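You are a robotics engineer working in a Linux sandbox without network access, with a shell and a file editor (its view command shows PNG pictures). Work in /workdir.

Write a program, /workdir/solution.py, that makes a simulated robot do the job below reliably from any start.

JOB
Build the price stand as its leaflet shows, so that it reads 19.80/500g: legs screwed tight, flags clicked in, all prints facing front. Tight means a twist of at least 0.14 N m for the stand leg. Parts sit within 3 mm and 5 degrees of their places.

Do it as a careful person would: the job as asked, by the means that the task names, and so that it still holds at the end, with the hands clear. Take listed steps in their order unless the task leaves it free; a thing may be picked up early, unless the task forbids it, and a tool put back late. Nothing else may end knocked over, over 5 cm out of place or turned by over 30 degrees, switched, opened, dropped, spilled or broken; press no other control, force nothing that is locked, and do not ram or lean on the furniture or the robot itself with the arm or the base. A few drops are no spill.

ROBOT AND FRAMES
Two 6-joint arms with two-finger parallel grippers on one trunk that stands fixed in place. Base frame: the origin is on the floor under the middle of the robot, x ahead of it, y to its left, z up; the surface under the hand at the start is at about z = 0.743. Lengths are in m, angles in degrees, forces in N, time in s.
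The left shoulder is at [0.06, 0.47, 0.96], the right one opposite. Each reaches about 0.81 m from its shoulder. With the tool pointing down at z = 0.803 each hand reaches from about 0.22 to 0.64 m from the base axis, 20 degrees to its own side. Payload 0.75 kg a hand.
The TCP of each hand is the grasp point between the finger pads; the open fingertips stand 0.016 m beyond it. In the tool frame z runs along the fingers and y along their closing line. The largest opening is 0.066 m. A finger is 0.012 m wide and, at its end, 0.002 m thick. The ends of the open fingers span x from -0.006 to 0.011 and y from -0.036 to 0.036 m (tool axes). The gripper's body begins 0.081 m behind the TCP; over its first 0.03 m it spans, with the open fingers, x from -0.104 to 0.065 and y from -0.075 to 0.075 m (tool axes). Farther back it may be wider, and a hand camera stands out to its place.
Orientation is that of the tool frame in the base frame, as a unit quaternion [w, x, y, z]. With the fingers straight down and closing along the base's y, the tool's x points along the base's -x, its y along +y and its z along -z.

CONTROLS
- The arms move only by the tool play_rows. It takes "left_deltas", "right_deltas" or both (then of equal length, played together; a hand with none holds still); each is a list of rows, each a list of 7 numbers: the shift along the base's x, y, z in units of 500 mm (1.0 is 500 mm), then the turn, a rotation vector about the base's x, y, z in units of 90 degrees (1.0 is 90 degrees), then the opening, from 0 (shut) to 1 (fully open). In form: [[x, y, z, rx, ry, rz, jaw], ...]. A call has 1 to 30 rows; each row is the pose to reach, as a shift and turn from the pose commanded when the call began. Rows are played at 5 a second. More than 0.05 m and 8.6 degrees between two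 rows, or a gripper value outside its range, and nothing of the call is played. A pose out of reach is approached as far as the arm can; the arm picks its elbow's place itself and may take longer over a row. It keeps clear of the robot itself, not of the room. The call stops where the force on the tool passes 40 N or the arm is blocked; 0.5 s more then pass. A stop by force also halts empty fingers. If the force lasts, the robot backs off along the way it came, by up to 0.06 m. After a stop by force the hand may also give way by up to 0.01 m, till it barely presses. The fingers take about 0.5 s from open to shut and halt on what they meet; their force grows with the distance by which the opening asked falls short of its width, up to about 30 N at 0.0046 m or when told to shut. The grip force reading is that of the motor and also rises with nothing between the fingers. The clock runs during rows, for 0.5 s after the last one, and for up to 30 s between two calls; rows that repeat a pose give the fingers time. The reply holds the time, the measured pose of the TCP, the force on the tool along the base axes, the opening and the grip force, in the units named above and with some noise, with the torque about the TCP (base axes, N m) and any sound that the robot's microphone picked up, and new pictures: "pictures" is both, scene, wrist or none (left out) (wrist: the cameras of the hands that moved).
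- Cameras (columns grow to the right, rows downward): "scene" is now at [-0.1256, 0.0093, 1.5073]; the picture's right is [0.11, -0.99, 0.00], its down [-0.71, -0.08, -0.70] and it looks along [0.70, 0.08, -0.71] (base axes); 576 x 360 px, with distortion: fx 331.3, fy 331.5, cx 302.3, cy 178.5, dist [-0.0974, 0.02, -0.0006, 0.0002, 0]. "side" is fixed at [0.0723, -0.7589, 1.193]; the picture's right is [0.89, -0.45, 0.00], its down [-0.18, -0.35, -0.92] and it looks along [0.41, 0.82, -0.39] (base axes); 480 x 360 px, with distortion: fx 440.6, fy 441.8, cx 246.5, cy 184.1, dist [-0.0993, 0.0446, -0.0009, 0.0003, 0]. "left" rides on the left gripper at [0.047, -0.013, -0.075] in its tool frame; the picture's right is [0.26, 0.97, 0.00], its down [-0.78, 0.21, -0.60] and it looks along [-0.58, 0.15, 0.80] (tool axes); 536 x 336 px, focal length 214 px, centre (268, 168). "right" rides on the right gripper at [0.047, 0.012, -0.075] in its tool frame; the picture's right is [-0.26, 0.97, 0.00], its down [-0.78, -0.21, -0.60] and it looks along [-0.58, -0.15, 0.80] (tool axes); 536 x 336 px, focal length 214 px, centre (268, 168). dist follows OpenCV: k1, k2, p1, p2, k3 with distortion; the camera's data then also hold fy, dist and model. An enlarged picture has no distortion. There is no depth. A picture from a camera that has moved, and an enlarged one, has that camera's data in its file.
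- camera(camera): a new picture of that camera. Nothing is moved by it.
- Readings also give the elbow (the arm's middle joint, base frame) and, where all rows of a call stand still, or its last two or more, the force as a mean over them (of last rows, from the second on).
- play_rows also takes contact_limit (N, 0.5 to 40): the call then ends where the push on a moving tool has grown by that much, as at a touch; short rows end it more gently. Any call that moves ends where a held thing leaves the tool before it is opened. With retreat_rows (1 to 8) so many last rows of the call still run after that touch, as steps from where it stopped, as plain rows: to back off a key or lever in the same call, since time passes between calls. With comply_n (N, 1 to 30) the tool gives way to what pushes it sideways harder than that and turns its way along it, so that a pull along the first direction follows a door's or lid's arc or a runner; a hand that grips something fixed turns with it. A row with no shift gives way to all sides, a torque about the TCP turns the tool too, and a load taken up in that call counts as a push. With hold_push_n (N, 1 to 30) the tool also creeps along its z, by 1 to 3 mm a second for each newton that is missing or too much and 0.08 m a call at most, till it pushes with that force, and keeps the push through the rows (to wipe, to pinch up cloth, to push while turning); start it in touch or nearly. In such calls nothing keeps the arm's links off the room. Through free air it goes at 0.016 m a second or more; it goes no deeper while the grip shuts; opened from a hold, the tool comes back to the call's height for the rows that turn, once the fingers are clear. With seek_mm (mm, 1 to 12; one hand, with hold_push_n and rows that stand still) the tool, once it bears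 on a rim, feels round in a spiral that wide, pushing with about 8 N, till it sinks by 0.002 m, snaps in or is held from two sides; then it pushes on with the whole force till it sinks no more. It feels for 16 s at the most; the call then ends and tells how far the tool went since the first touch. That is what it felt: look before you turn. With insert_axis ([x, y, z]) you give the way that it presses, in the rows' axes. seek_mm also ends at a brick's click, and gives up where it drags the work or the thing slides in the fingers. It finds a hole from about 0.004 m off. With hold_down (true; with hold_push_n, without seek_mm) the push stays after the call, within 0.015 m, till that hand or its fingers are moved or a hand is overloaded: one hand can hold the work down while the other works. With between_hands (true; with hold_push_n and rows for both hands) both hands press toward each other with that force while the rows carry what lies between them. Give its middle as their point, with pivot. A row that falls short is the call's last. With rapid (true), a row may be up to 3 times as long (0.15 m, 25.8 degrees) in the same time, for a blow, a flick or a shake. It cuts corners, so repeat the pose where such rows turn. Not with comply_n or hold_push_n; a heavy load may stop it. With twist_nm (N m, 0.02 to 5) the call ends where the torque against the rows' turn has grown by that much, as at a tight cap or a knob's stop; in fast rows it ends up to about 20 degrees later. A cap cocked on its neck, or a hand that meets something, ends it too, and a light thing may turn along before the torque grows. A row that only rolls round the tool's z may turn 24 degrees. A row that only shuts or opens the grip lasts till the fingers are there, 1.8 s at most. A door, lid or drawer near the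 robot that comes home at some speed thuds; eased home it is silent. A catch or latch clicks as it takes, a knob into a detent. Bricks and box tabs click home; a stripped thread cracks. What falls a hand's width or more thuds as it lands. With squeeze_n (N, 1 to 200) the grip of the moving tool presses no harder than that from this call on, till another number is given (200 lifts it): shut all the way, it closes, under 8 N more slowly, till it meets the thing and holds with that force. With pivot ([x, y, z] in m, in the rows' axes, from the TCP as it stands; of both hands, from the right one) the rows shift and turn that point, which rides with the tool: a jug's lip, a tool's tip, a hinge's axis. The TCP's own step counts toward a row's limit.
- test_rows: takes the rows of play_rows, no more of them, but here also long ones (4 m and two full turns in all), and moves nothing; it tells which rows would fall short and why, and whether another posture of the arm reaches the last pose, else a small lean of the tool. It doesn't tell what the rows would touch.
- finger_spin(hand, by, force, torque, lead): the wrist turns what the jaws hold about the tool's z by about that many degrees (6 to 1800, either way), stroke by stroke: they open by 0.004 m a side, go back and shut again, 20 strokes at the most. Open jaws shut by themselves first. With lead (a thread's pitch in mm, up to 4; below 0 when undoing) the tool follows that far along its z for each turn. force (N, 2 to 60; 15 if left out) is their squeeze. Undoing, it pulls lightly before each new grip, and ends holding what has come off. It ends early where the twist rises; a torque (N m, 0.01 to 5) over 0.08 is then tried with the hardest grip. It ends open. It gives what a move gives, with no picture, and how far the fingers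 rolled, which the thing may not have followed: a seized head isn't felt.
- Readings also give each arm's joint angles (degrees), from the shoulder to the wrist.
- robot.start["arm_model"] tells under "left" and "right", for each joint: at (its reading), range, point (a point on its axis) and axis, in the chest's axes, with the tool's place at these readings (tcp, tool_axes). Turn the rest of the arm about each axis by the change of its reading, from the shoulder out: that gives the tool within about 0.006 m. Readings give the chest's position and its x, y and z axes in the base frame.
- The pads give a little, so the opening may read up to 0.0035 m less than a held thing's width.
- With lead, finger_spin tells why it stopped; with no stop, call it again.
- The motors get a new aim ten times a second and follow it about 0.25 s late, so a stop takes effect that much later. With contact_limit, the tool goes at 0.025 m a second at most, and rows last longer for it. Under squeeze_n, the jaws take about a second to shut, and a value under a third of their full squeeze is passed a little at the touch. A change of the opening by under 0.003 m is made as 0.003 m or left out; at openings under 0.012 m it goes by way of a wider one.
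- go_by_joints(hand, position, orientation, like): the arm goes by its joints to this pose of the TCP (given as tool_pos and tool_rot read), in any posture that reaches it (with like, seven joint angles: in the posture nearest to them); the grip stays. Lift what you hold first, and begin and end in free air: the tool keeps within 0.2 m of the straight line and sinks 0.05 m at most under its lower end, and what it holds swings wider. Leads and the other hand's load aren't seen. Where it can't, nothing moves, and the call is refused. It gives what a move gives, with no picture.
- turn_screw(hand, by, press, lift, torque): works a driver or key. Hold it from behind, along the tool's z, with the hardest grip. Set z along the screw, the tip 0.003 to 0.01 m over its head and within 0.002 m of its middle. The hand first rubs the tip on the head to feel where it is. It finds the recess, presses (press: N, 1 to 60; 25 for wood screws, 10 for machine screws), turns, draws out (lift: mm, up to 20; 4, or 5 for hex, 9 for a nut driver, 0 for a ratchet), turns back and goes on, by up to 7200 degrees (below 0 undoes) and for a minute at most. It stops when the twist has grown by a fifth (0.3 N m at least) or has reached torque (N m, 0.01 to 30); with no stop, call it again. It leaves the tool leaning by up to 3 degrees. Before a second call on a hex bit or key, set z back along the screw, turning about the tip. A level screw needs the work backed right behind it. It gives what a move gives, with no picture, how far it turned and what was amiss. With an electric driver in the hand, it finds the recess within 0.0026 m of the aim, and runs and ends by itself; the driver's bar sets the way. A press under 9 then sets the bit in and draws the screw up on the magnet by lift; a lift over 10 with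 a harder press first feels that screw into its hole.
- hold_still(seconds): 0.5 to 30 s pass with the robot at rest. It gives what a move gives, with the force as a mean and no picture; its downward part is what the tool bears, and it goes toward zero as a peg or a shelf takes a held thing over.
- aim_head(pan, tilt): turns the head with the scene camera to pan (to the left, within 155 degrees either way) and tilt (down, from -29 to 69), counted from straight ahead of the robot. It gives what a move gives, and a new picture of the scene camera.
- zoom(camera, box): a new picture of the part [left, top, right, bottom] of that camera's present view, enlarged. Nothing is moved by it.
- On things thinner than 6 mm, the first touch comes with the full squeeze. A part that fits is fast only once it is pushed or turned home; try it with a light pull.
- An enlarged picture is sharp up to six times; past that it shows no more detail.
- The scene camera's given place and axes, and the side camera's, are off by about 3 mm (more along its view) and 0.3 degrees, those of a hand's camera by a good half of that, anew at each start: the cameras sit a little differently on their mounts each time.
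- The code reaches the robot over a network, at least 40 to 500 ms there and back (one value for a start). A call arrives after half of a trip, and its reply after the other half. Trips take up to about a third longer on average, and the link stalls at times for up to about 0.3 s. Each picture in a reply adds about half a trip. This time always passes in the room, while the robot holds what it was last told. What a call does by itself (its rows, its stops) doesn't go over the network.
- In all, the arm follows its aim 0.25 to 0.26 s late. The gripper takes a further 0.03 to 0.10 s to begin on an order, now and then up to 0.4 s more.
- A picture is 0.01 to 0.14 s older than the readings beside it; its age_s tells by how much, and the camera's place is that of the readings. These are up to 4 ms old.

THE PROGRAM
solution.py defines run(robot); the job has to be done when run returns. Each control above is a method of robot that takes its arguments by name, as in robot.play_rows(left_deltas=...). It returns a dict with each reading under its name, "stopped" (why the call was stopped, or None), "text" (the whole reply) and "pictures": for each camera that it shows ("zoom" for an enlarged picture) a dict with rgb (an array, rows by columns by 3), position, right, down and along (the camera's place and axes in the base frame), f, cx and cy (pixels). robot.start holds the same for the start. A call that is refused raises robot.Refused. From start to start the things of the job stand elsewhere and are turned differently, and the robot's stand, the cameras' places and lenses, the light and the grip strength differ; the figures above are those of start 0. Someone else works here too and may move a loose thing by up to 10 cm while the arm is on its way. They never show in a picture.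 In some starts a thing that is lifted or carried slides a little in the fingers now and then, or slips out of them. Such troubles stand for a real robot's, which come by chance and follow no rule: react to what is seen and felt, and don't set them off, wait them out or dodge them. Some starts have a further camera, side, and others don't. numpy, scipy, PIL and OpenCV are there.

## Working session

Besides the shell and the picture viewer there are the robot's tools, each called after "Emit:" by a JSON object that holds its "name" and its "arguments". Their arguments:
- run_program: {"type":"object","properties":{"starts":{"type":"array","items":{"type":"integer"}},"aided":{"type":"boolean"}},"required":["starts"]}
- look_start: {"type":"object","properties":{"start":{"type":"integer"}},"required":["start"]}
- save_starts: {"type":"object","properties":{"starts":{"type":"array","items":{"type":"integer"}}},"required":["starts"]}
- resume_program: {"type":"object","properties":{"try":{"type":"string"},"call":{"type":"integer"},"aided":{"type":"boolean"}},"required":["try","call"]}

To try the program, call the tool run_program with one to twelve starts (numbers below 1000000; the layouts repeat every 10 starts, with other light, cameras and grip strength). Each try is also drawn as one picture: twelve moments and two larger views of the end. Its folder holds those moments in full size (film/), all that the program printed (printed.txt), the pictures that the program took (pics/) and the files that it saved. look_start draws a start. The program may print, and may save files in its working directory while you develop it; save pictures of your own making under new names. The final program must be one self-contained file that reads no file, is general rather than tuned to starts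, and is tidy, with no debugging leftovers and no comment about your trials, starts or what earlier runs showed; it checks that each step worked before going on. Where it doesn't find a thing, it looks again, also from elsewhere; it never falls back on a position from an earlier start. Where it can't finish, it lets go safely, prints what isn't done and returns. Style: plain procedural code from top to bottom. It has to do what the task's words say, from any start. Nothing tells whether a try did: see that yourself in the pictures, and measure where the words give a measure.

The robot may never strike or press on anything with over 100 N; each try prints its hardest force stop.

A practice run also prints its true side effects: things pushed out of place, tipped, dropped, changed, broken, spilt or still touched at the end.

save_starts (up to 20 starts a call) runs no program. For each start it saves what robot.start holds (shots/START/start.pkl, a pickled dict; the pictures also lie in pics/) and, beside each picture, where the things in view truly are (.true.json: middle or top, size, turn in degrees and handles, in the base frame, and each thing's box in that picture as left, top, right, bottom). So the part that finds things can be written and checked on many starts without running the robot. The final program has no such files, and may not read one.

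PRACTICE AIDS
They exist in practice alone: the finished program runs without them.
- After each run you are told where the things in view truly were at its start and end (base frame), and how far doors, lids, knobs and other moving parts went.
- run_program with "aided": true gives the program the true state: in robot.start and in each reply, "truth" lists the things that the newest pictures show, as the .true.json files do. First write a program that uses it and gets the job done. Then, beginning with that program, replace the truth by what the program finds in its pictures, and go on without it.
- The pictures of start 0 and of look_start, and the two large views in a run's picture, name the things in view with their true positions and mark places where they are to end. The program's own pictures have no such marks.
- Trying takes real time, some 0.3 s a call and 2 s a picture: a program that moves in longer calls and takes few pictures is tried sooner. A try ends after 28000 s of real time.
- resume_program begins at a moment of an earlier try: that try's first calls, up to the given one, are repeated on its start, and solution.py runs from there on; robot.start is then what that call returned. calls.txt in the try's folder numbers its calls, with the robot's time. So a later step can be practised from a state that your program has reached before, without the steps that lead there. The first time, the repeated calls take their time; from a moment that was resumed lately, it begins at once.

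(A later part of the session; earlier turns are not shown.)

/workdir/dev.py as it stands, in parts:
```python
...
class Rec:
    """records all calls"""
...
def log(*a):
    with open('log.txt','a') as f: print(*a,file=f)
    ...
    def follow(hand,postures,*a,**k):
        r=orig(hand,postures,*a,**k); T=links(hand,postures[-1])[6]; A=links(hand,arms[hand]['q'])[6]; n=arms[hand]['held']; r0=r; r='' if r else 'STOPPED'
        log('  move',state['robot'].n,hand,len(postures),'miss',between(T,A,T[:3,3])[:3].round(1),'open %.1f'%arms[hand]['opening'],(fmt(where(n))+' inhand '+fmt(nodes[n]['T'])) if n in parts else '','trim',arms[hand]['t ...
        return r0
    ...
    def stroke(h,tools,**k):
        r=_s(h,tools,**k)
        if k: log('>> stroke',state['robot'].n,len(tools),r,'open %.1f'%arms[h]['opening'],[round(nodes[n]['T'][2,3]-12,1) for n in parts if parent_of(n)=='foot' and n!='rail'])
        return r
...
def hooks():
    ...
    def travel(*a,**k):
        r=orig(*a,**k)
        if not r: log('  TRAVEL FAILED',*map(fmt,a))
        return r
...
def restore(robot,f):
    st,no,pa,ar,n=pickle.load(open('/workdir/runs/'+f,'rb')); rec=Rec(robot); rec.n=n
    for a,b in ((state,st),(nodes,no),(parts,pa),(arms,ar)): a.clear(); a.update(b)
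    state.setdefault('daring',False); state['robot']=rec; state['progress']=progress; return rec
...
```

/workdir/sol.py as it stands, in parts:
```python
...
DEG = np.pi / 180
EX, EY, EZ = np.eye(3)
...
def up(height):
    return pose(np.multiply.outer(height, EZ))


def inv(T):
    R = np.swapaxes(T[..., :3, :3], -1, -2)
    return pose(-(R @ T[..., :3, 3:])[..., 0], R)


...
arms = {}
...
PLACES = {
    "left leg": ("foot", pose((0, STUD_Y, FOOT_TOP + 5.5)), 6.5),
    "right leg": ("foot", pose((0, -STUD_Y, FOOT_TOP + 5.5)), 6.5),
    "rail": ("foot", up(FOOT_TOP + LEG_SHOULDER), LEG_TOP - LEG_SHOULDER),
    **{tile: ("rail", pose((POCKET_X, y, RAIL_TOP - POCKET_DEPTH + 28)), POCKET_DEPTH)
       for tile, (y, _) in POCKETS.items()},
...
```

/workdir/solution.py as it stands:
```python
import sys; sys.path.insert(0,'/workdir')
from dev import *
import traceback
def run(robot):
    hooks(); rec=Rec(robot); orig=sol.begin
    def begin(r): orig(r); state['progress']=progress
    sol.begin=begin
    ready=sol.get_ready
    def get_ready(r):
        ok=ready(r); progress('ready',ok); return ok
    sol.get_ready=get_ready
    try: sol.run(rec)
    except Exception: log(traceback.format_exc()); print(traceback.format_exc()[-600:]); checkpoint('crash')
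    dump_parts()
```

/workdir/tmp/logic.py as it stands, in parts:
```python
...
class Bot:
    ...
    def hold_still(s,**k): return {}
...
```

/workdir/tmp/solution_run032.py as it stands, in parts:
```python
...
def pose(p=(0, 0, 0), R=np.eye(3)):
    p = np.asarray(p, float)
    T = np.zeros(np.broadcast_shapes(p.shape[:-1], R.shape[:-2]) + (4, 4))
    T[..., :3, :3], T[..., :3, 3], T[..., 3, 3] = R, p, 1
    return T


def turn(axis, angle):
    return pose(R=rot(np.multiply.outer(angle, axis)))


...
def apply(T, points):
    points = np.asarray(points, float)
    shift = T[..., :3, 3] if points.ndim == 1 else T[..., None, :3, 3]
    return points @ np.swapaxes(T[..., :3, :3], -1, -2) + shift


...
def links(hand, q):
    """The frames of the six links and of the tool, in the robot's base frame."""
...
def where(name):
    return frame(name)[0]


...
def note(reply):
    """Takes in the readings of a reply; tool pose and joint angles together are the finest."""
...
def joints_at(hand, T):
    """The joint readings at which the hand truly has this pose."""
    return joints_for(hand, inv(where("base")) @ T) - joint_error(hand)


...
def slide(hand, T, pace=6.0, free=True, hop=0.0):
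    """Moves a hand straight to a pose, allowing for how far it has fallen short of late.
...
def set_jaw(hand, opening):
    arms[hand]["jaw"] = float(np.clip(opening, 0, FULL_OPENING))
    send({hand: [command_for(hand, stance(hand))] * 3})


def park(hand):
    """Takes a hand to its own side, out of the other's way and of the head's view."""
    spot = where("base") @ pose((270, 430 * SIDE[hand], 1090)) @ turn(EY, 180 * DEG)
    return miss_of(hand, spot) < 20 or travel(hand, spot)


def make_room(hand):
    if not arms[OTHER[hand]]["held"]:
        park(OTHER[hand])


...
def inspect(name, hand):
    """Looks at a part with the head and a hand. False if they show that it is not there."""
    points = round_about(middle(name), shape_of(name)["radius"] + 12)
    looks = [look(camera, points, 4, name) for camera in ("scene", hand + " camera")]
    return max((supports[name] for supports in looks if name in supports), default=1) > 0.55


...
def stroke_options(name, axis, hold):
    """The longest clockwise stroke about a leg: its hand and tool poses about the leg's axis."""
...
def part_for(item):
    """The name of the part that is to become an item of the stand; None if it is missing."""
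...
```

Emit:
{"name": "run_program", "arguments": {"starts": [161,162,163,164,165,166,178,169]}}

```text
start 161: the program ran to its end; ended at 1540 s after 991 calls; force stops 0; side effects: none; picture: runs/033_start161/film.png
truly, at the start (base frame, m): tile rail middle [0.535, -0.01, 0.768], turned -90.0 degrees; yuan tile middle [0.414, -0.189, 0.779], turned 123.0 degrees; number one tile middle [0.659, 0.212, 0.748], turned -84.0 degrees; number nine tile middle [0.527, -0.188, 0.779], turned -118.0 degrees; point tile middle [0.571, -0.235, 0.78], turned -90.0 degrees; number eight tile middle [0.471, 0.266, 0.771], turned -22.0 degrees; number zero tile middle [0.308, -0.139, 0.779], turned -67.0 degrees; weight tile middle [0.455, 0.215, 0.78], turned -90.0 degrees; red name card middle [0.595, -0.01, 0.814], turned -90.0 degrees; stand leg middle [0.359, 0.123, 0.762], turned -84.0 degrees; stand leg middle [0.369, -0.157, 0.762], turned -70.0 degrees; orange star flag middle [0.33, 0.05, 0.832], turned -90.0 degrees; green round flag middle [0.33, -0.07, 0.831], turned -90.0 degrees; number three tile middle [0.397, 0.215, 0.78], turned -90.0 degrees; stand foot middle [0.43, -0.01, 0.763], turned -90.0 degrees; number five tile middle [0.339, -0.235, 0.78], turned -90.0 degrees
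truly, at the end (base frame, m): tile rail middle [0.431, -0.009, 0.83], turned -90.0 degrees; yuan tile middle [0.422, 0.092, 0.861], turned -90.0 degrees; number one tile middle [0.422, 0.058, 0.861], turned -90.0 degrees; number nine tile middle [0.421, 0.024, 0.861], turned -90.0 degrees; point tile middle [0.422, -0.002, 0.861], turned -90.0 degrees; number eight tile middle [0.421, -0.029, 0.861], turned -90.0 degrees; number zero tile middle [0.422, -0.063, 0.861], turned -90.0 degrees; weight tile middle [0.421, -0.104, 0.861], turned -90.0 degrees; red name card middle [0.442, -0.009, 0.895], turned -90.0 degrees; stand leg middle [0.431, 0.071, 0.795], turned 44.0 degrees; stand leg middle [0.431, -0.089, 0.795], turned -85.0 degrees; orange star flag middle [0.431, 0.127, 0.913], turned -90.0 degrees; green round flag middle [0.431, -0.145, 0.911], turned -91.0 degrees; clear divider middle [0.39, -0.436, 0.79], turned 0.0 degrees; clear divider middle [0.39, -0.398, 0.79], turned 0.0 degrees; clear divider middle [0.39, -0.474, 0.79], turned 0.0 degrees

start 162: the program ran to its end; ended at 1230 s after 914 calls; force stops 0; side effects: none; picture: runs/033_start162/film.png
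truly, at the start (base frame, m): tile rail middle [0.535, 0.04, 0.768], turned -90.0 degrees; yuan tile middle [0.403, -0.245, 0.771], turned 63.0 degrees; number one tile middle [0.583, 0.203, 0.779], turned -119.0 degrees; number nine tile middle [0.417, -0.125, 0.779], turned -19.0 degrees; point tile middle [0.571, -0.185, 0.78], turned -90.0 degrees; number eight tile middle [0.279, -0.034, 0.768], turned 90.0 degrees; number zero tile middle [0.473, -0.24, 0.771], turned -164.0 degrees; weight tile middle [0.455, 0.265, 0.78], turned -90.0 degrees; red name card middle [0.595, 0.04, 0.814], turned -90.0 degrees; stand leg middle [0.329, 0.177, 0.762], turned -153.0 degrees; stand leg middle [0.344, -0.126, 0.762], turned -84.0 degrees; orange star flag middle [0.33, 0.1, 0.832], turned -90.0 degrees; green round flag middle [0.33, -0.02, 0.831], turned -90.0 degrees; number five tile middle [0.339, -0.185, 0.78], turned -90.0 degrees; clear divider middle [0.39, -0.31, 0.79], turned 0.0 degrees; clear divider middle [0.39, -0.348, 0.79], turned 0.0 degrees
truly, at the end (base frame, m): tile rail middle [0.43, 0.039, 0.83], turned -90.0 degrees; yuan tile middle [0.421, 0.141, 0.861], turned -90.0 degrees; number one tile middle [0.421, 0.107, 0.861], turned -90.0 degrees; number nine tile middle [0.421, 0.073, 0.861], turned -90.0 degrees; point tile middle [0.421, 0.046, 0.861], turned -90.0 degrees; number eight tile middle [0.421, 0.019, 0.861], turned -90.0 degrees; number zero tile middle [0.421, -0.014, 0.861], turned -90.0 degrees; weight tile middle [0.42, -0.056, 0.861], turned -90.0 degrees; red name card middle [0.441, 0.039, 0.895], turned -90.0 degrees; stand leg middle [0.43, 0.12, 0.795], turned 32.0 degrees; stand leg middle [0.43, -0.04, 0.795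], turned -80.0 degrees; orange star flag middle [0.43, 0.175, 0.913], turned -91.0 degrees; green round flag middle [0.429, -0.097, 0.911], turned -91.0 degrees; clear divider middle [0.39, -0.424, 0.79], turned 0.0 degrees; clear divider middle [0.39, -0.386, 0.79], turned 0.0 degrees; purple price tag middle [0.335, -0.5, 0.768], turned -90.0 degrees

start 163: the program ran to its end; ended at 1467 s after 1049 calls; force stops 0; side effects: none; picture: runs/033_start163/film.png
truly, at the start (base frame, m): tile rail middle [0.535, -0.01, 0.768], turned -90.0 degrees; yuan tile middle [0.529, -0.32, 0.764], turned 161.0 degrees; number one tile middle [0.36, 0.278, 0.771], turned -127.0 degrees; number nine tile middle [0.303, -0.171, 0.779], turned 91.0 degrees; point tile middle [0.571, -0.235, 0.78], turned -90.0 degrees; number eight tile middle [0.251, 0.133, 0.745], turned 91.0 degrees; number zero tile middle [0.657, -0.208, 0.748], turned -79.0 degrees; weight tile middle [0.455, 0.215, 0.78], turned -90.0 degrees; red name card middle [0.595, -0.01, 0.814], turned -90.0 degrees; stand leg middle [0.355, 0.145, 0.782], turned -90.0 degrees; stand leg middle [0.355, -0.165, 0.782], turned -90.0 degrees; orange star flag middle [0.33, 0.05, 0.832], turned -90.0 degrees; green round flag middle [0.33, -0.07, 0.831], turned -90.0 degrees; number five tile middle [0.339, -0.235, 0.78], turned -90.0 degrees; number three tile middle [0.397, 0.215, 0.78], turned -90.0 degrees; clear divider middle [0.39, -0.36, 0.79], turned 0.0 degrees
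truly, at the end (base frame, m): tile rail middle [0.431, -0.008, 0.83], turned -90.0 degrees; yuan tile middle [0.423, 0.094, 0.861], turned -90.0 degrees; number one tile middle [0.422, 0.06, 0.861], turned -90.0 degrees; number nine tile middle [0.422, 0.026, 0.861], turned -90.0 degrees; point tile middle [0.422, -0.001, 0.861], turned -90.0 degrees; number eight tile middle [0.422, -0.028, 0.861], turned -90.0 degrees; number zero tile middle [0.422, -0.062, 0.861], turned -90.0 degrees; weight tile middle [0.422, -0.103, 0.861], turned -90.0 degrees; red name card middle [0.442, -0.008, 0.895], turned -90.0 degrees; stand leg middle [0.431, 0.072, 0.795], turned -63.0 degrees; stand leg middle [0.431, -0.088, 0.795], turned -156.0 degrees; orange star flag middle [0.431, 0.128, 0.913], turned -90.0 degrees; green round flag middle [0.431, -0.144, 0.911], turned -90.0 degrees; clear divider middle [0.39, -0.436, 0.79], turned 0.0 degrees; clear divider middle [0.39, -0.398, 0.79], turned 0.0 degrees; clear divider middle [0.39, -0.474, 0.79], turned 0.0 degrees

start 164: the program ran to its end; ended at 1684 s after 962 calls; force stops 0; side effects: none; picture: runs/033_start164/film.png
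truly, at the start (base frame, m): tile rail middle [0.535, 0.09, 0.768], turned -90.0 degrees; yuan tile middle [0.446, -0.072, 0.779], turned 141.0 degrees; number one tile middle [0.486, 0.245, 0.779], turned 69.0 degrees; number nine tile middle [0.603, -0.225, 0.761], turned -165.0 degrees; point tile middle [0.571, -0.135, 0.78], turned -90.0 degrees; number eight tile middle [0.371, 0.37, 0.771], turned -50.0 degrees; number zero tile middle [0.376, -0.051, 0.779], turned -173.0 degrees; weight tile middle [0.455, 0.315, 0.78], turned -90.0 degrees; red name card middle [0.595, 0.09, 0.814], turned -90.0 degrees; stand leg middle [0.355, 0.245, 0.782], turned -90.0 degrees; stand leg middle [0.373, -0.084, 0.763], turned -20.0 degrees; orange star flag middle [0.33, 0.15, 0.832], turned -90.0 degrees; green round flag middle [0.33, 0.03, 0.831], turned -90.0 degrees; number three tile middle [0.397, 0.315, 0.78], turned -90.0 degrees; stand foot middle [0.43, 0.09, 0.763], turned -90.0 degrees; number five tile middle [0.339, -0.135, 0.78], turned -90.0 degrees
truly, at the end (base frame, m): tile rail middle [0.427, 0.091, 0.83], turned -92.0 degrees; yuan tile middle [0.421, 0.193, 0.861], turned -92.0 degrees; number one tile middle [0.42, 0.159, 0.861], turned -92.0 degrees; number nine tile middle [0.419, 0.124, 0.861], turned -92.0 degrees; point tile middle [0.418, 0.098, 0.861], turned -92.0 degrees; number eight tile middle [0.418, 0.071, 0.861], turned -92.0 degrees; number zero tile middle [0.417, 0.037, 0.861], turned -92.0 degrees; weight tile middle [0.415, -0.004, 0.861], turned -92.0 degrees; red name card middle [0.438, 0.09, 0.895], turned -92.0 degrees; stand leg middle [0.43, 0.171, 0.795], turned -10.0 degrees; stand leg middle [0.425, 0.011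, 0.795], turned -65.0 degrees; orange star flag middle [0.432, 0.226, 0.913], turned -92.0 degrees; green round flag middle [0.423, -0.045, 0.911], turned -91.0 degrees; purple price tag middle [0.335, -0.45, 0.768], turned -90.0 degrees; clear divider middle [0.39, -0.374, 0.79], turned 0.0 degrees; clear divider middle [0.39, -0.336, 0.79], turned 0.0 degrees

start 165: the program ran to its end; ended at 1543 s after 1002 calls; force stops 0; side effects: none; picture: runs/033_start165/film.png
truly, at the start (base frame, m): tile rail middle [0.535, -0.11, 0.768], turned -90.0 degrees; yuan tile middle [0.504, -0.387, 0.771], turned -22.0 degrees; number one tile middle [0.578, 0.021, 0.779], turned 71.0 degrees; number nine tile middle [0.4, -0.419, 0.76], turned 14.0 degrees; point tile middle [0.571, -0.335, 0.78], turned -90.0 degrees; number eight tile middle [0.434, 0.053, 0.779], turned -72.0 degrees; number zero tile middle [0.431, -0.256, 0.779], turned 119.0 degrees; weight tile middle [0.455, 0.115, 0.78], turned -90.0 degrees; red name card middle [0.595, -0.11, 0.814], turned -90.0 degrees; stand leg middle [0.353, 0.032, 0.762], turned 161.0 degrees; stand leg middle [0.355, -0.265, 0.782], turned -90.0 degrees; orange star flag middle [0.33, -0.05, 0.832], turned -90.0 degrees; green round flag middle [0.33, -0.17, 0.831], turned -90.0 degrees; number three tile middle [0.397, 0.115, 0.78], turned -90.0 degrees; stand foot middle [0.43, -0.11, 0.763], turned -90.0 degrees; parts board middle [0.455, -0.11, 0.756], turned -90.0 degrees
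truly, at the end (base frame, m): tile rail middle [0.427, -0.111, 0.83], turned -89.0 degrees; yuan tile middle [0.416, -0.009, 0.861], turned -89.0 degrees; number one tile middle [0.416, -0.044, 0.861], turned -89.0 degrees; number nine tile middle [0.417, -0.078, 0.861], turned -89.0 degrees; point tile middle [0.417, -0.104, 0.861], turned -89.0 degrees; number eight tile middle [0.418, -0.132, 0.861], turned -89.0 degrees; number zero tile middle [0.418, -0.165, 0.861], turned -89.0 degrees; weight tile middle [0.419, -0.206, 0.861], turned -89.0 degrees; red name card middle [0.437, -0.111, 0.895], turned -89.0 degrees; stand leg middle [0.426, -0.031, 0.795], turned -68.0 degrees; stand leg middle [0.428, -0.191, 0.795], turned 27.0 degrees; orange star flag middle [0.425, 0.025, 0.913], turned -90.0 degrees; green round flag middle [0.429, -0.247, 0.911], turned -89.0 degrees; clear divider middle [0.39, -0.46, 0.79], turned 0.0 degrees; number five tile middle [0.339, -0.335, 0.78], turned -90.0 degrees; clear divider middle [0.39, -0.498, 0.79], turned 0.0 degrees

start 166: the program ran to its end; ended at 1646 s after 1031 calls; force stops 0; side effects: none; picture: runs/033_start166/film.png
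truly, at the start (base frame, m): tile rail middle [0.535, -0.01, 0.768], turned -90.0 degrees; yuan tile middle [0.311, -0.184, 0.779], turned 46.0 degrees; number one tile middle [0.604, 0.117, 0.779], turned -179.0 degrees; number nine tile middle [0.328, -0.117, 0.779], turned -4.0 degrees; point tile middle [0.571, -0.235, 0.78], turned -90.0 degrees; number eight tile middle [0.298, 0.256, 0.771], turned 52.0 degrees; number zero tile middle [0.631, -0.329, 0.745], turned 5.0 degrees; weight tile middle [0.455, 0.215, 0.78], turned -90.0 degrees; red name card middle [0.595, -0.01, 0.814], turned -90.0 degrees; stand leg middle [0.366, 0.143, 0.762], turned -135.0 degrees; stand leg middle [0.355, -0.165, 0.782], turned -90.0 degrees; orange star flag middle [0.33, 0.05, 0.832], turned -90.0 degrees; green round flag middle [0.33, -0.07, 0.831], turned -90.0 degrees; number three tile middle [0.397, 0.215, 0.78], turned -90.0 degrees; stand foot middle [0.43, -0.01, 0.763], turned -90.0 degrees; number five tile middle [0.339, -0.235, 0.78], turned -90.0 degrees
truly, at the end (base frame, m): tile rail middle [0.43, -0.01, 0.83], turned -90.0 degrees; yuan tile middle [0.421, 0.092, 0.861], turned -90.0 degrees; number one tile middle [0.421, 0.058, 0.861], turned -90.0 degrees; number nine tile middle [0.421, 0.024, 0.861], turned -90.0 degrees; point tile middle [0.421, -0.003, 0.861], turned -90.0 degrees; number eight tile middle [0.421, -0.03, 0.861], turned -90.0 degrees; number zero tile middle [0.421, -0.064, 0.861], turned -90.0 degrees; weight tile middle [0.42, -0.104, 0.861], turned -90.0 degrees; red name card middle [0.441, -0.009, 0.895], turned -90.0 degrees; stand leg middle [0.43, 0.07, 0.795], turned 39.0 degrees; stand leg middle [0.43, -0.09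, 0.795], turned 132.0 degrees; orange star flag middle [0.43, 0.126, 0.913], turned -90.0 degrees; green round flag middle [0.429, -0.146, 0.911], turned -90.0 degrees; clear divider middle [0.39, -0.436, 0.79], turned 0.0 degrees; clear divider middle [0.39, -0.398, 0.79], turned 0.0 degrees; clear divider middle [0.39, -0.474, 0.79], turned 0.0 degrees

start 178: the program ran to its end; ended at 2164 s after 1105 calls; force stops 0; side effects: none; picture: runs/033_start178/film.png
truly, at the start (base frame, m): tile rail middle [0.582, 0.061, 0.768], turned 91.0 degrees; yuan tile middle [0.491, -0.185, 0.771], turned 48.0 degrees; number one tile middle [0.607, 0.268, 0.779], turned 5.0 degrees; number nine tile middle [0.417, 0.006, 0.779], turned 101.0 degrees; point tile middle [0.621, -0.135, 0.78], turned -90.0 degrees; number eight tile middle [0.348, 0.299, 0.779], turned 85.0 degrees; number zero tile middle [0.566, -0.208, 0.757], turned -120.0 degrees; weight tile middle [0.505, 0.315, 0.78], turned -90.0 degrees; red name card middle [0.645, 0.09, 0.814], turned -90.0 degrees; stand leg middle [0.404, 0.262, 0.762], turned -72.0 degrees; stand leg middle [0.405, -0.065, 0.782], turned -90.0 degrees; orange star flag middle [0.38, 0.15, 0.832], turned -90.0 degrees; green round flag middle [0.38, 0.03, 0.831], turned -90.0 degrees; number five tile middle [0.389, -0.135, 0.78], turned -90.0 degrees; clear divider middle [0.44, -0.26, 0.79], turned 0.0 degrees; stand foot middle [0.48, 0.09, 0.763], turned -90.0 degrees
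truly, at the end (base frame, m): tile rail middle [0.48, 0.09, 0.83], turned -91.0 degrees; yuan tile middle [0.473, 0.192, 0.861], turned -91.0 degrees; number one tile middle [0.472, 0.158, 0.861], turned -91.0 degrees; number nine tile middle [0.472, 0.125, 0.861], turned -91.0 degrees; point tile middle [0.471, 0.097, 0.861], turned -91.0 degrees; number eight tile middle [0.471, 0.07, 0.861], turned -91.0 degrees; number zero tile middle [0.47, 0.036, 0.861], turned -91.0 degrees; weight tile middle [0.469, -0.004, 0.861], turned -91.0 degrees; red name card middle [0.491, 0.09, 0.895], turned -91.0 degrees; stand leg middle [0.482, 0.17, 0.795], turned 143.0 degrees; stand leg middle [0.478, 0.01, 0.795], turned -116.0 degrees; orange star flag middle [0.483, 0.226, 0.913], turned -91.0 degrees; green round flag middle [0.477, -0.046, 0.911], turned -91.0 degrees; purple price tag middle [0.385, -0.45, 0.768], turned -90.0 degrees; clear divider middle [0.44, -0.374, 0.79], turned 0.0 degrees; clear divider middle [0.44, -0.336, 0.79], turned 0.0 degrees

start 169: the program ran to its end; ended at 1179 s after 839 calls; force stops 0; side effects: none; picture: runs/033_start169/film.png
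truly, at the start (base frame, m): tile rail middle [0.535, 0.09, 0.768], turned -90.0 degrees; yuan tile middle [0.307, -0.115, 0.779], turned 69.0 degrees; number one tile middle [0.455, 0.262, 0.779], turned 42.0 degrees; number nine tile middle [0.298, -0.036, 0.779], turned 128.0 degrees; point tile middle [0.571, -0.135, 0.78], turned -90.0 degrees; number eight tile middle [0.535, 0.269, 0.779], turned 121.0 degrees; number zero tile middle [0.302, -0.159, 0.779], turned -99.0 degrees; weight tile middle [0.455, 0.315, 0.78], turned -90.0 degrees; red name card middle [0.595, 0.09, 0.814], turned -90.0 degrees; stand leg middle [0.354, 0.252, 0.762], turned -87.0 degrees; stand leg middle [0.378, -0.076, 0.764], turned 22.0 degrees; orange star flag middle [0.33, 0.15, 0.832], turned -90.0 degrees; green round flag middle [0.33, 0.03, 0.831], turned -90.0 degrees; number five tile middle [0.339, -0.135, 0.78], turned -90.0 degrees; clear divider middle [0.39, -0.26, 0.79], turned 0.0 degrees; stand foot middle [0.43, 0.09, 0.763], turned -90.0 degrees
truly, at the end (base frame, m): tile rail middle [0.429, 0.091, 0.83], turned -90.0 degrees; yuan tile middle [0.421, 0.192, 0.861], turned -91.0 degrees; number one tile middle [0.421, 0.159, 0.861], turned -90.0 degrees; number nine tile middle [0.421, 0.125, 0.861], turned -90.0 degrees; point tile middle [0.42, 0.098, 0.861], turned -90.0 degrees; number eight tile middle [0.42, 0.071, 0.861], turned -90.0 degrees; number zero tile middle [0.42, 0.037, 0.861], turned -90.0 degrees; weight tile middle [0.42, -0.004, 0.861], turned -90.0 degrees; red name card middle [0.441, 0.09, 0.895], turned -90.0 degrees; stand leg middle [0.43, 0.171, 0.795], turned 144.0 degrees; stand leg middle [0.428, 0.011, 0.795],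 turned -128.0 degrees; orange star flag middle [0.43, 0.227, 0.913], turned -90.0 degrees; green round flag middle [0.428, -0.045, 0.911], turned -90.0 degrees; purple price tag middle [0.335, -0.45, 0.768], turned -90.0 degrees; clear divider middle [0.39, -0.374, 0.79], turned 0.0 degrees; clear divider middle [0.39, -0.336, 0.79], turned 0.0 degrees
```

```bash
cd /workdir && grep -n "^def " src/p6.py && awk '/^def wind/,/^def click_flags/' src/p6.py
```

```text
15:def round_about(point, radius):
19:def look(camera, points, most=6.0, last=None):
23:def inspect(name, hand):
30:def aim_head(point):
38:def find_board(near):
72:def look_from(point, directions, distance=290):
97:def all_in_place():
115:def lose(name):
125:def survey(least=0):
150:def holds(name):
158:def shut_on(name, hand, width, grasp, square):
174:def grip(name, step, still_right=lambda: True):
210:def take(name, step, still_right):
228:def best_alike(name, goal):
236:def guard_rail(hand):
253:def put(name, parent, place, depth):
314:def let_go(name, parent, place, seated):
328:def put_back(name):
353:def stroke_options(name, axis, hold):
376:def stroke(hand, tools, **options):
386:def tighten(hand, axis):
399:def wind(name, stud, hold):
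442:def screw(name, stud):
449:def click_flags():
487:def card_lean():
495:def straighten_card():
524:def stand_card_upright():
def wind(name, stud, hold):
    """Turns a leg, stroke by stroke, till it sits on the foot. Returns the twist that it bore."""
    def axis():
        return pose(apply(where("foot"), (0, stud, FOOT_TOP + 1)))

    hand, tools = stroke_options(name, axis(), hold)
    if hand is None:
        return 0
    arm, opening, turned, most, seated = arms[hand], hold["width"] + SCREW_GAP, 0, 0, False
    make_room(hand)
    arm["jaw"] = opening
    if not travel(hand, axis() @ tools[0] @ up(-BACK_OFF)) or not all_in_place():
        return 0
    if inspect(name, hand):
        slide(hand, axis() @ tools[0] @ up(-16))
    while not seated and turned < 2200:
        if not inspect(name, hand):
            lose(name)
        if not known(name) or not slide(hand, axis() @ tools[0]):
            break
        set_jaw(hand, 0)
        if not -5 < arm["opening"] - hold["width"] < 3:
            set_jaw(hand, opening)
            lose(name)
            break
        stopped = stroke(hand, axis() @ tools[1:], twist_nm=0.09)
        most = tighten(hand, axis()) if stopped else 0
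        k = angle(inv(axis() @ tools) @ where(hand)).argmin()
        turned += max(k * hold["step"], 150)
        set_jaw(hand, opening)
        loosen(name, LOOSE * (0.1, 0.1, 1.2, 0.3, 0.3, 0))
        loosen("foot", 1.5 * SLIDING)
        if stopped:
            inspect(name, hand)
        height = nodes[name]["T"][2, 3] - FOOT_TOP
        seated = most > 0.11 and height < 2.2
        postures = trimmed(hand, axis() @ tools[k::-1])
        if not seated and (joint_room(postures).min() < -4 * DEG or not follow(hand, postures)):
            break
    slide(hand, where(hand) @ up(-BACK_OFF - 15), 8)
    return most * seated


def screw(name, stud):
    return any(known(name) and wind(name, stud, hold) > TIGHT_TWIST
               for hold in (SHAFT, FLANGE, FLANGE))


# ---------------------------------------------------------------------------- clicking the flags in

def click_flags():
```

```bash
cd /workdir && for s in 161 162 163 164 165 166 169 178; do echo "== $s: $(tail -n 40 runs/033_start$s/log.txt | grep -i 'built\|Not done')"; grep -i "stroke" runs/033_start$s/log.txt | tail -n 60 | awk '{print}' | cut -c1-150 | tail -n 4; done; sed -n '/def hook_screw/,/^def /p' dev.py
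```

```text
== 161: >> 991 The price stand is built.
>> stroke 304 32 False open 16.4 [np.float64(3.2), np.float64(0.6)]
>> stroke 313 32 False open 16.4 [np.float64(2.2), np.float64(0.6)]
>> stroke 322 32 False open 16.4 [np.float64(1.5), np.float64(0.6)]
>> stroke 330 32 True open 16.4 [np.float64(0.7), np.float64(0.6)]
== 162: >> 914 The price stand is built.
>> stroke 307 32 False open 16.5 [np.float64(2.2), np.float64(0.3)]
>> stroke 316 32 False open 16.5 [np.float64(1.4), np.float64(0.3)]
>> stroke 324 32 True open 16.2 [np.float64(0.5), np.float64(0.3)]
>> stroke 355 32 True open 25.1 [np.float64(0.7), np.float64(0.3)]
== 163: >> 1049 The price stand is built.
>> stroke 260 32 False open 16.6 [np.float64(3.0), np.float64(0.5)]
>> stroke 269 32 False open 16.6 [np.float64(2.3), np.float64(0.5)]
>> stroke 278 32 False open 16.3 [np.float64(1.4), np.float64(0.5)]
>> stroke 286 32 True open 16.3 [np.float64(0.7), np.float64(0.5)]
== 164: >> 962 The price stand is built.
>> stroke 309 32 False open 16.6 [np.float64(3.7), np.float64(0.7)]
>> stroke 318 32 False open 16.3 [np.float64(3.0), np.float64(0.7)]
>> stroke 327 32 False open 16.3 [np.float64(2.3), np.float64(0.7)]
>> stroke 335 32 True open 16.3 [np.float64(1.4), np.float64(0.7)]
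== 165: >> 1002 The price stand is built.
>> stroke 306 32 False open 16.3 [np.float64(0.2), np.float64(3.1)]
>> stroke 315 32 False open 16.3 [np.float64(0.2), np.float64(2.5)]
>> stroke 324 32 False open 16.3 [np.float64(0.2), np.float64(1.7)]
>> stroke 332 32 True open 16.5 [np.float64(0.2), np.float64(0.8)]
== 166: >> 1031 The price stand is built.
>> stroke 223 32 False open 16.3 [np.float64(3.8), np.float64(0.3)]
>> stroke 232 32 False open 16.3 [np.float64(3.0), np.float64(0.3)]
>> stroke 241 32 False open 16.3 [np.float64(2.2), np.float64(0.3)]
>> stroke 250 32 True open 16.3 [np.float64(1.4), np.float64(0.3)]
== 169: >> 839 The price stand is built.
>> stroke 256 23 False open 16.3 [np.float64(0.6), np.float64(2.2)]
>> stroke 265 23 False open 16.6 [np.float64(0.6), np.float64(1.5)]
>> stroke 273 23 True open 16.3 [np.float64(0.6), np.float64(1.0)]
>> stroke 303 32 True open 25.3 [np.float64(0.5), np.float64(0.8)]
== 178: >> 1105 The price stand is built.
>> stroke 365 25 False open 26.9 [np.float64(0.1), np.float64(1.1)]
>> stroke 372 25 False open 25.1 [np.float64(0.1), np.float64(0.9)]
>> stroke 379 25 False open 26.5 [np.float64(0.1), np.float64(0.6)]
>> stroke 386 25 True open 25.3 [np.float64(0.1), np.float64(0.5)]
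def hook_screw():
    _t,_s=sol.tighten,sol.stroke
    def tighten(*a):
        r=_t(*a); log('>> twist %.2f'%r); return r
    def stroke(h,tools,**k):
        r=_s(h,tools,**k)
        if k: log('>> stroke',state['robot'].n,len(tools),r,'open %.1f'%arms[h]['opening'],[round(nodes[n]['T'][2,3]-12,1) for n in parts if parent_of(n)=='foot' and n!='rail'])
        return r
    sol.tighten,sol.stroke=tighten,stroke
def hooks():
```

```bash
cd /workdir && sed -n 340,398p src/p6.py; for s in 161 162 163 164 165 166 169 178; do echo "== $s: $(grep '>> twist' runs/033_start$s/log.txt | cut -c9- | tr '\n' ' ')"; done; grep -n "TIGHT_TWIST\|SCREW_" src/p1.py src/p6.py | head
```

```text
        points = np.vstack([ends, (ends[:, None] + ends).reshape(-1, 3) / 2])
        slide(hand, up((terrain(points, others) - points[:, 2]).max()) @ where(hand), 4, free=False)
        let_go(name, "board", where(name), False)


# ---------------------------------------------------------------------------- screwing
# The twist that is read includes the wrist's own friction, so it has to lie well over the
# 0.14 N m asked for. A leg is run down by its shaft; its wide flange lets the fingers twist harder.

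TIGHT_TWIST, SCREW_PUSH, SCREW_GAP = 0.24, 4.0, 12.0
SHAFT, FLANGE = dict(height=38, width=18, step=7.5), dict(height=11, width=28, step=2.5)


def stroke_options(name, axis, hold):
    """The longest clockwise stroke about a leg: its hand and tool poses about the leg's axis."""
    boxes, best = obstacles([name]), (0, None, None)
    yaws = turn(EZ, -np.arange(0, 720, hold["step"]) * DEG)
    for hand in HANDS:
        balls = tool_balls(hand, hold["width"] + SCREW_GAP)
        for tilt in (0, -7, 7, -14, 14, -22, 22, -30, 30):
            tools = yaws @ up(hold["height"]) @ turn(EY, (180 + tilt) * DEG)
            tools = tools @ pose(-FINGERTIP + 5 * EZ)
            q = joints_at(hand, axis @ tools)
            fine = joint_room(q) > 2 * DEG
            if fine.any():
                fine[fine] = clearance(hand, q[fine], balls, boxes, False) > 2.5
            first = 0
            for k in range(1, len(q)):
                if not (fine[k] and fine[k - 1] and np.abs(q[k] - q[k - 1]).max() < 15 * DEG):
                    first = k
                worth = min(k - first, 32) / (1 + abs(tilt) / 12)
                if worth > best[0] and k - first > 8:
                    best = (worth, hand, tools[first:k + 1])
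    return best[1:]


def stroke(hand, tools, **options):
    """Turns a hand through these poses while it pushes down. Tells whether it was stopped."""
    postures = trimmed(hand, tools)
    if joint_room(postures).min() < -4 * DEG:
        return True
    commands = commands_along(hand, postures, -SCREW_PUSH * EZ)
    arms[hand]["aim"] = None
    return bool(send({hand: commands + commands[-1:]}, **options))


def tighten(hand, axis):
    """Turns on by small steps. Returns the greatest twist that the hand has kept up, in N m."""
    most = 0
    for _ in range(5):
        stroke(hand, (axis @ turn(EZ, -3.5 * DEG) @ inv(axis) @ where(hand))[None])
        replies = [note(state["robot"].hold_still(seconds=0.5)) for _ in range(2)]
        moment = np.mean([reply[hand + "_moment"] for reply in replies], 0)
        most = max(most, -moment @ links(hand, arms[hand]["q"])[6][:3, 2])
        if most > TIGHT_TWIST + 0.02:
            break
    return most


== 161:  0.33  0.28 
== 162:  0.26  0.22  0.28 
== 163:  0.28  0.08  0.24 
== 164:  0.30  0.30 
== 165:  0.28  0.29 
== 166:  0.29  0.32 
== 169:  0.26  0.20  0.35 
== 178:  0.27  0.31 
src/p6.py:349:TIGHT_TWIST, SCREW_PUSH, SCREW_GAP = 0.24, 4.0, 12.0
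src/p6.py:358:        balls = tool_balls(hand, hold["width"] + SCREW_GAP)
src/p6.py:381:    commands = commands_along(hand, postures, -SCREW_PUSH * EZ)
src/p6.py:394:        if most > TIGHT_TWIST + 0.02:
src/p6.py:407:    arm, opening, turned, most, seated = arms[hand], hold["width"] + SCREW_GAP, 0, 0, False
src/p6.py:443:    return any(known(name) and wind(name, stud, hold) > TIGHT_TWIST
```

```bash
cd /workdir && awk '/>> stroke 316/,/>> stroke 355/' runs/033_start162/log.txt | cut -c1-220 | head -70; sed -n '/^class Rec/,/^def /p' dev.py
```

```text
>> stroke 316 32 False open 16.5 [np.float64(1.4), np.float64(0.3)]
  move 319 right 33 miss [0.5 2.5 0.7] open 29.7  trim [ 0.2  0.1 -1.2] 
  look 320 scene board 0.93 foot 0.99 card 0.93 star 0.95 round 0.95 leg_1 0.84 tile30_2 0.97 *leg_0 0.81
  look 321 right foot 1.00 *leg_0 0.95
  move 322 right 1 miss [0.6 0.7 0.8] open 29.7  trim [-0.  -1.1 -1. ] 
   TEXT 324 stopped in row 3 (right hand): the torque grew by the amount asked; the commanded pose is now the measured one
>> stroke 324 32 True open 16.2 [np.float64(0.5), np.float64(0.3)]
>> twist 0.22
  look 342 scene board 0.93 foot 0.99 card 0.93 star 0.94 round 0.93 leg_1 0.85 tile30_2 0.96
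  look 343 right rail 0.89 foot 1.00 *leg_0 0.92
  move 344 right 8 miss [-0.7 -0.2 -0.7] open 30.5  trim [-0.  -1.1 -1. ] 
# 344 wind -> 0.22 cpu 3
# 344 t=561 wind leg 0 -80.00 {width=28}
  move 345 right 20 miss [ 0.8 -1.3  0.8] open 40.5  trim [0. 0. 0.] 
  look 347 scene board 0.91 foot 1.00 leg_1 0.82 tile30_0 0.82 *card 0.84
  look 348 scene board 0.91 foot 0.99 card 0.93 star 0.93 round 0.95 leg_1 0.83 tile30_2 0.96 *leg_0 0.92
  look 349 right board 1.00 foot 1.00 tile30_3 0.93 *leg_0 0.90
  move 350 right 5 miss [-0.1 -1.3 -1.3] open 40.5  trim [-0.8  0.5 -0.3] 
  look 351 scene board 0.91 foot 0.99 card 0.93 star 0.93 round 0.94 leg_1 0.84 tile30_2 0.98
  look 352 right board 1.00 rail 0.97 foot 1.00 *leg_0 0.90
  move 353 right 3 miss [0.8 0.  0.2] open 40.5  trim [-0.4  1.2  0.7] 
   TEXT 355 stopped in row 6 (right hand): the torque grew by the amount asked; the commanded pose is now the measured one
>> stroke 355 32 True open 25.1 [np.float64(0.7), np.float64(0.3)]
class Rec:
    """records all calls"""
    def __init__(s,robot): s.robot=robot; s.start=robot.start; s.Refused=robot.Refused; s.log=[]; s.n=0
    def __getattr__(s,name):
        def call(**kw):
            s.n+=1
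            r=getattr(s.robot,name)(**kw)
            for l in r.get('text','').split('\n'):
                if l and not re.match(r'(left_|right_|clock|chest|head pan|(left|right) joints allow)',l) and name not in('zoom','camera','aim_head'): log('   TEXT',s.n,l[:200])
            return r
        return call
    def dump(s): pickle.dump((s.start,s.log),open('log.pkl','wb'))
VIEWS=[]; SNAP=[True]
def hook_views(out='ov'):
```

```bash
cd /workdir && cat tmp/x4.py; sed -n '/^def restore/,/^def /p;/^def checkpoint/,/^def /p' dev.py; for s in 161 162 163 164 165 166 169 178; do echo "$s: $(grep CHECKPOINT runs/033_start$s/log.txt | head -4 | tr '\n' ';')"; done; ls runs/033_start163
```

```text
import sys; sys.path.insert(0,'/workdir')
from dev import *
import traceback
def run(robot):
    hooks(); SNAP[0]=False; rec=restore(robot,'028_start153/ck_card.pkl')
    try:
        for k in range(9):
            log('@@ before %.2f'%sol.card_lean())
            sol.straighten_card()
            l=sol.card_lean(); log('@@ after %.2f'%l)
            if abs(l)<1.6:
                h=[h for h in HANDS if miss_of(h,pose(middle('card')))<200][0]; T=where(h); s=(1,-1,-1)[k%3]
                slide(h,T@up(40)); set_jaw(h,16); slide(h,pose(s*9*EX)@where(h),2); set_jaw(h,32); slide(h,T); park(h)
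    except Exception: log(traceback.format_exc())
def checkpoint(tag):
    st={k:v for k,v in state.items() if k not in('robot','progress')}; n=state['robot'].n
    pickle.dump((st,nodes,parts,arms,n),open('ck_%s.pkl'%tag.replace(' ',''),'wb')); log('CHECKPOINT',tag,n)
def restore(robot,f):
def restore(robot,f):
    st,no,pa,ar,n=pickle.load(open('/workdir/runs/'+f,'rb')); rec=Rec(robot); rec.n=n
    for a,b in ((state,st),(nodes,no),(parts,pa),(arms,ar)): a.clear(); a.update(b)
    state.setdefault('daring',False); state['robot']=rec; state['progress']=progress; return rec
def start_no():
161: CHECKPOINT ready 48;CHECKPOINT left leg 186;CHECKPOINT right leg 338;CHECKPOINT rail 371;
162: CHECKPOINT ready 39;CHECKPOINT left leg 186;CHECKPOINT right leg 363;CHECKPOINT rail 405;
163: CHECKPOINT ready 40;CHECKPOINT left leg 161;CHECKPOINT right leg 306;CHECKPOINT rail 342;
164: CHECKPOINT ready 40;CHECKPOINT left leg 143;CHECKPOINT right leg 343;CHECKPOINT rail 379;
165: CHECKPOINT ready 39;CHECKPOINT left leg 227;CHECKPOINT right leg 349;CHECKPOINT rail 416;
166: CHECKPOINT ready 40;CHECKPOINT left leg 158;CHECKPOINT right leg 258;CHECKPOINT rail 317;
169: CHECKPOINT ready 39;CHECKPOINT left leg 150;CHECKPOINT right leg 323;CHECKPOINT rail 355;
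178: CHECKPOINT ready 40;CHECKPOINT left leg 183;CHECKPOINT right leg 403;CHECKPOINT rail 502;
calls.txt
ck_card.pkl
ck_click.pkl
ck_eight.pkl
ck_leftleg.pkl
ck_nine.pkl
ck_one.pkl
ck_point.pkl
ck_rail.pkl
ck_ready.pkl
ck_rightleg.pkl
ck_round.pkl
ck_star.pkl
ck_straight.pkl
ck_weight.pkl
ck_yuan.pkl
ck_zero.pkl
film
film.png
log.txt
ov
pics
printed.txt
solution.py
```

```bash
cd /workdir && cat > tmp/x6.py <<'EOF'
import sys; sys.path.insert(0,'/workdir')
from dev import *
import traceback
RUN='033_start163'
def run(robot):
    hooks(); SNAP[0]=False; rec=restore(robot,RUN+'/ck_rightleg.pkl')
    try:
        for item in ('right leg','left leg'):
            name=sol.part_for(item); stud=sol.PLACES[item][1][1,3]; hold=sol.FLANGE
            axis=pose(apply(where("foot"), (0, stud, sol.FOOT_TOP + 1)))
            hand,tools=sol.stroke_options(name,axis,hold)
            tools=tools[::-1]; arm=arms[hand]
            sol.make_room(hand); arm['jaw']=hold['width']+12
            travel(hand,axis@tools[0]@up(-sol.BACK_OFF)); sol.inspect(name,hand)
            slide(hand,axis@tools[0]@up(-16)); sol.inspect(name,hand); slide(hand,axis@tools[0])
            set_jaw(hand,0)
            T0=where(hand); out=[]
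            print(item,hand,'tilt %.0f'%(np.degrees(np.arccos(-T0[2,2]))),'open %.1f'%arm['opening'])
            for k in range(26):
                sol.stroke(hand,(axis@turn(EZ,(1.5 if k<16 else 3)*DEG)@inv(axis)@where(hand))[None])
                rs=[sol.note(rec.hold_still(seconds=0.5)) for _ in range(2)]
                m=np.mean([r[hand+'_moment'] for r in rs],0)
                E=where(hand)@inv(T0)
                out.append('%.0f:%.2f'%(np.degrees(np.arctan2(E[1,0],E[0,0])), m@sol.links(hand,arm['q'])[6][:3,2]))
            print(' '.join(out))
            set_jaw(hand,hold['width']+12); slide(hand,where(hand)@up(-50),8); park(hand)
    except Exception: log(traceback.format_exc()); print(traceback.format_exc()[-600:])
EOF
cp tmp/x6.py solution.py; sed -n 1,12p dev.py
```

```text
"""dev helpers: truth, drawing"""
import re, sys, json, glob, pickle, time
sys.path.insert(0,'/workdir')
import numpy as np, cv2
import sol
from sol import *
np.set_printoptions(precision=2,suppress=True,linewidth=200)
NAMES={'tile rail':('rail','rail'),'yuan tile':('yuan','tile30'),'number one tile':('one','tile30'),'number nine tile':('nine','tile30'),'point tile':('point','tile16'),
 'number eight tile':('eight','tile30'),'number zero tile':('zero','tile30'),'weight tile':('weight','tile44'),'red name card':('card','card'),'orange star flag':('star','star'),
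 'green round flag':('round','round'),'number five tile':('five','tile30'),'number three tile':('three','tile30'),'number seven tile':('seven','tile30'),'stand foot':('foot','foot')}
def truth_things(s):
    seen={}
```

Emit:
{"name": "resume_program", "arguments": {"try": "033_start163", "call": 306}}

```text
start 163: the program ran to its end; ended at 724 s after 179 calls; force stops 0; side effects: none; picture: runs/034_start163/film.png
truly, at the start (base frame, m): tile rail middle [0.535, -0.01, 0.768], turned -90.0 degrees; yuan tile middle [0.529, -0.32, 0.764], turned 161.0 degrees; number one tile middle [0.36, 0.278, 0.771], turned -127.0 degrees; number nine tile middle [0.303, -0.171, 0.779], turned 91.0 degrees; point tile middle [0.571, -0.235, 0.78], turned -90.0 degrees; number eight tile middle [0.251, 0.133, 0.745], turned 91.0 degrees; number zero tile middle [0.657, -0.208, 0.748], turned -79.0 degrees; weight tile middle [0.455, 0.215, 0.78], turned -90.0 degrees; red name card middle [0.595, -0.01, 0.814], turned -90.0 degrees; stand leg middle [0.355, 0.145, 0.782], turned -90.0 degrees; stand leg middle [0.355, -0.165, 0.782], turned -90.0 degrees; orange star flag middle [0.33, 0.05, 0.832], turned -90.0 degrees; green round flag middle [0.33, -0.07, 0.831], turned -90.0 degrees; number five tile middle [0.339, -0.235, 0.78], turned -90.0 degrees; number three tile middle [0.397, 0.215, 0.78], turned -90.0 degrees; clear divider middle [0.39, -0.36, 0.79], turned 0.0 degrees
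truly, at the end (base frame, m): tile rail middle [0.535, -0.012, 0.768], turned -90.0 degrees; yuan tile middle [0.529, -0.32, 0.764], turned 161.0 degrees; number one tile middle [0.36, 0.278, 0.771], turned -127.0 degrees; number nine tile middle [0.303, -0.173, 0.779], turned 91.0 degrees; point tile middle [0.571, -0.237, 0.78], turned -90.0 degrees; number eight tile middle [0.251, 0.133, 0.745], turned 91.0 degrees; number zero tile middle [0.657, -0.208, 0.748], turned -79.0 degrees; weight tile middle [0.455, 0.213, 0.78], turned -90.0 degrees; red name card middle [0.595, -0.012, 0.814], turned -90.0 degrees; stand leg middle [0.431, 0.058, 0.795], turned -69.0 degrees; stand leg middle [0.41, -0.1, 0.795], turned -129.0 degrees; orange star flag middle [0.33, 0.048, 0.832], turned -90.0 degrees; green round flag middle [0.33, -0.072, 0.831], turned -90.0 degrees; clear divider middle [0.39, -0.436, 0.79], turned 0.0 degrees; clear divider middle [0.39, -0.398, 0.79], turned 0.0 degrees; clear divider middle [0.39, -0.474, 0.79], turned 0.0 degrees
right leg right tilt 0 open 26.2
0:0.24 0:0.21 0:0.24 0:0.24 0:0.19 0:0.20 0:0.22 0:0.27 0:0.23 -0:0.25 -0:0.24 -0:0.22 -0:0.23 -0:0.24 -0:0.18 -0:0.24 1:0.28 3:0.25 4:0.23 6:0.22 8:0.21 10:0.15 13:0.12 15:0.11 18:0.11 20:0.11
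left leg left tilt 1 open 21.8
2:-0.11 4:-0.05 5:0.02 7:-0.02 8:0.16 8:0.19 8:0.23 9:0.30 9:0.25 9:0.24 9:0.27 9:0.25 9:0.22 10:0.28 10:0.24 10:0.25 14:-0.03 17:-0.02 20:0.01 23:0.02 25:0.18 26:0.24 28:0.20 30:0.05 33:0.12 35:0.15
```

```bash
cd /workdir && sed -n '/^def begin/,/^def [a-z_]*(/p' src/p2.py src/p3.py | head -40; sed -n '/^def send/,/^def follow/p' src/p3.py; sed -n '/^def commands_along/,/^def /p' src/p3.py; grep -n "SAG\|DRAG" src/p1.py src/p3.py
```

```text
def begin(robot):
    """Sets the filter up from the first readings, with the board's place still open."""
    for table in (state, nodes, parts, arms):
        table.clear()
    state.update(robot=robot, cov=np.zeros((6 * NODE_LIMIT,) * 2), lens={}, snaps=0, knocks=0,
                 daring=False)
    parts["board"] = dict(kind="board", lost=False, seated=False)
    add_node("base", "board", np.eye(4))
    for hand in HANDS:
        arms[hand] = dict(jaw=FULL_OPENING, held=None, command=None, aim=None, trim=np.zeros(6))
    note(robot.start)
    for hand in HANDS:
        picture, camera = robot.start["pictures"][hand], hand + " camera"
        state["lens"][camera] = picture
        add_node(hand + " joints", "base", np.zeros(6))
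        nodes[hand + " joints"]["arm"] = hand
        at = nodes[hand + " joints"]["at"]
        state["cov"][at, at] = np.diag(np.radians([0.8, 0.5, 0.5, 2, 2, 2.5]) ** 2)
        add_node(hand, hand + " joints", np.eye(4))
        loosen(hand, READING_NOISE, where(hand))
        add_node(camera, hand, inv(read_pose(robot.start, hand)) @ camera_pose(picture))
        loosen(camera, LOOSE * np.repeat([2.5, 0.25], 3), where(camera))


def note_fixed_camera(name, picture):
def send(commands, **options):
    """Plays each hand's commanded poses as rows. Returns why the robot stopped, or None."""
    for hand in commands:
        if arms[hand]["command"] is None:
            take_command(hand)
    hands, queue = list(commands), list(np.stack(list(commands.values()), 1))
    while queue:
        rows, first = [], np.array([arms[hand]["command"] for hand in hands])
        last = first
        while queue and len(rows) < 30 and angle(inv(first) @ last).max() < 150 * DEG:
            d = np.array([between(A, B, A[:3, 3]) for A, B in zip(last, queue[0])])
            part = (np.linalg.norm(d.reshape(-1, 2, 3), axis=2) / (48, 8.3 * DEG)).max()
            last = queue.pop(0) if part <= 1 else twist(d / np.ceil(part), last[:, :3, 3]) @ last
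            rows.append([np.r_[between(A, B, A[:3, 3]) / np.repeat([500, 90 * DEG], 3),
                               arms[hand]["jaw"] / FULL_OPENING].tolist()
                         for hand, A, B in zip(hands, first, last)])
        deltas = {hand + "_deltas": list(own) for hand, own in zip(hands, zip(*rows))}
        reply = note(state["robot"].play_rows(**deltas, pictures="none", **options))
        for hand, T in zip(hands, last):
            arms[hand]["command"] = T
        if reply["stopped"] or "out of reach" in reply["text"]:
            for hand in HANDS:
                arms[hand].update(command=None, aim=None)
            state["knocks"] += "force on the tool" in reply["text"] or "blocked" in reply["text"]
            return reply["stopped"] or "out of reach"
    return None


def follow(hand, postures, free=True):
def commands_along(hand, postures, force=np.zeros(3)):
    direction, commands = np.zeros(6), []
    for before, q in zip([stance(hand), *postures], postures):
        direction = np.clip(direction + (q - before) / (0.05 * DEG), -1, 1)
        commands.append(command_for(hand, q, direction, force))
    return commands


def take_command(hand):
src/p3.py:138:SAG = np.array([0, -0.162, -0.15, -0.7, -0.05, -1.8]) * DEG
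src/p3.py:139:DRAG = np.array([0.15, 0.2, 0.25, 0.12, 0.1, 0.1]) * DEG
src/p3.py:140:LOAD_DRAG = np.array([0, 0.085, 0.03, 0, 0, 0]) * DEG
src/p3.py:149:    drag = DRAG + LOAD_DRAG * np.abs(torque)
src/p3.py:150:    return links(hand, q + SAG * torque + direction * drag + push / STIFFNESS)[6]
```

```bash
cd /workdir && cat > tmp/x7.py <<'EOF'
import sys; sys.path.insert(0,'/workdir')
from dev import *
import traceback
def run(robot):
    SNAP[0]=False; rec=Rec(robot)
    try:
        sol.begin(rec)
        for hand,y in (('left',180),('right',-180)):
            arm=arms[hand]; out=[]
            T0=pose((430,y,980))@turn(EY,180*DEG)
            q=sol.joints_at(hand,T0[None])
            sol.follow(hand,q); axis=pose(where(hand)[:3,3])
            for sign in (-1,1,-1,1):
                T=where(hand); sol.stroke(hand,axis@turn(EZ,sign*np.arange(1,5)*7.5*DEG)@inv(axis)@T)
                ms=[]
                for k in range(3):
                    sol.stroke(hand,(axis@turn(EZ,sign*3.5*DEG)@inv(axis)@where(hand))[None])
                    rs=[sol.note(rec.hold_still(seconds=0.5)) for _ in range(2)]
                    m=np.mean([r[hand+'_moment'] for r in rs],0)
                    ms.append(-m@sol.links(hand,arm['q'])[6][:3,2])
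                out.append(('cw ' if sign<0 else 'ccw ')+' '.join('%.2f'%m for m in ms))
            print(hand,' | '.join(out))
    except Exception: print(traceback.format_exc()[-600:])
EOF
cp tmp/x7.py solution.py
```

```text
(no output)
```

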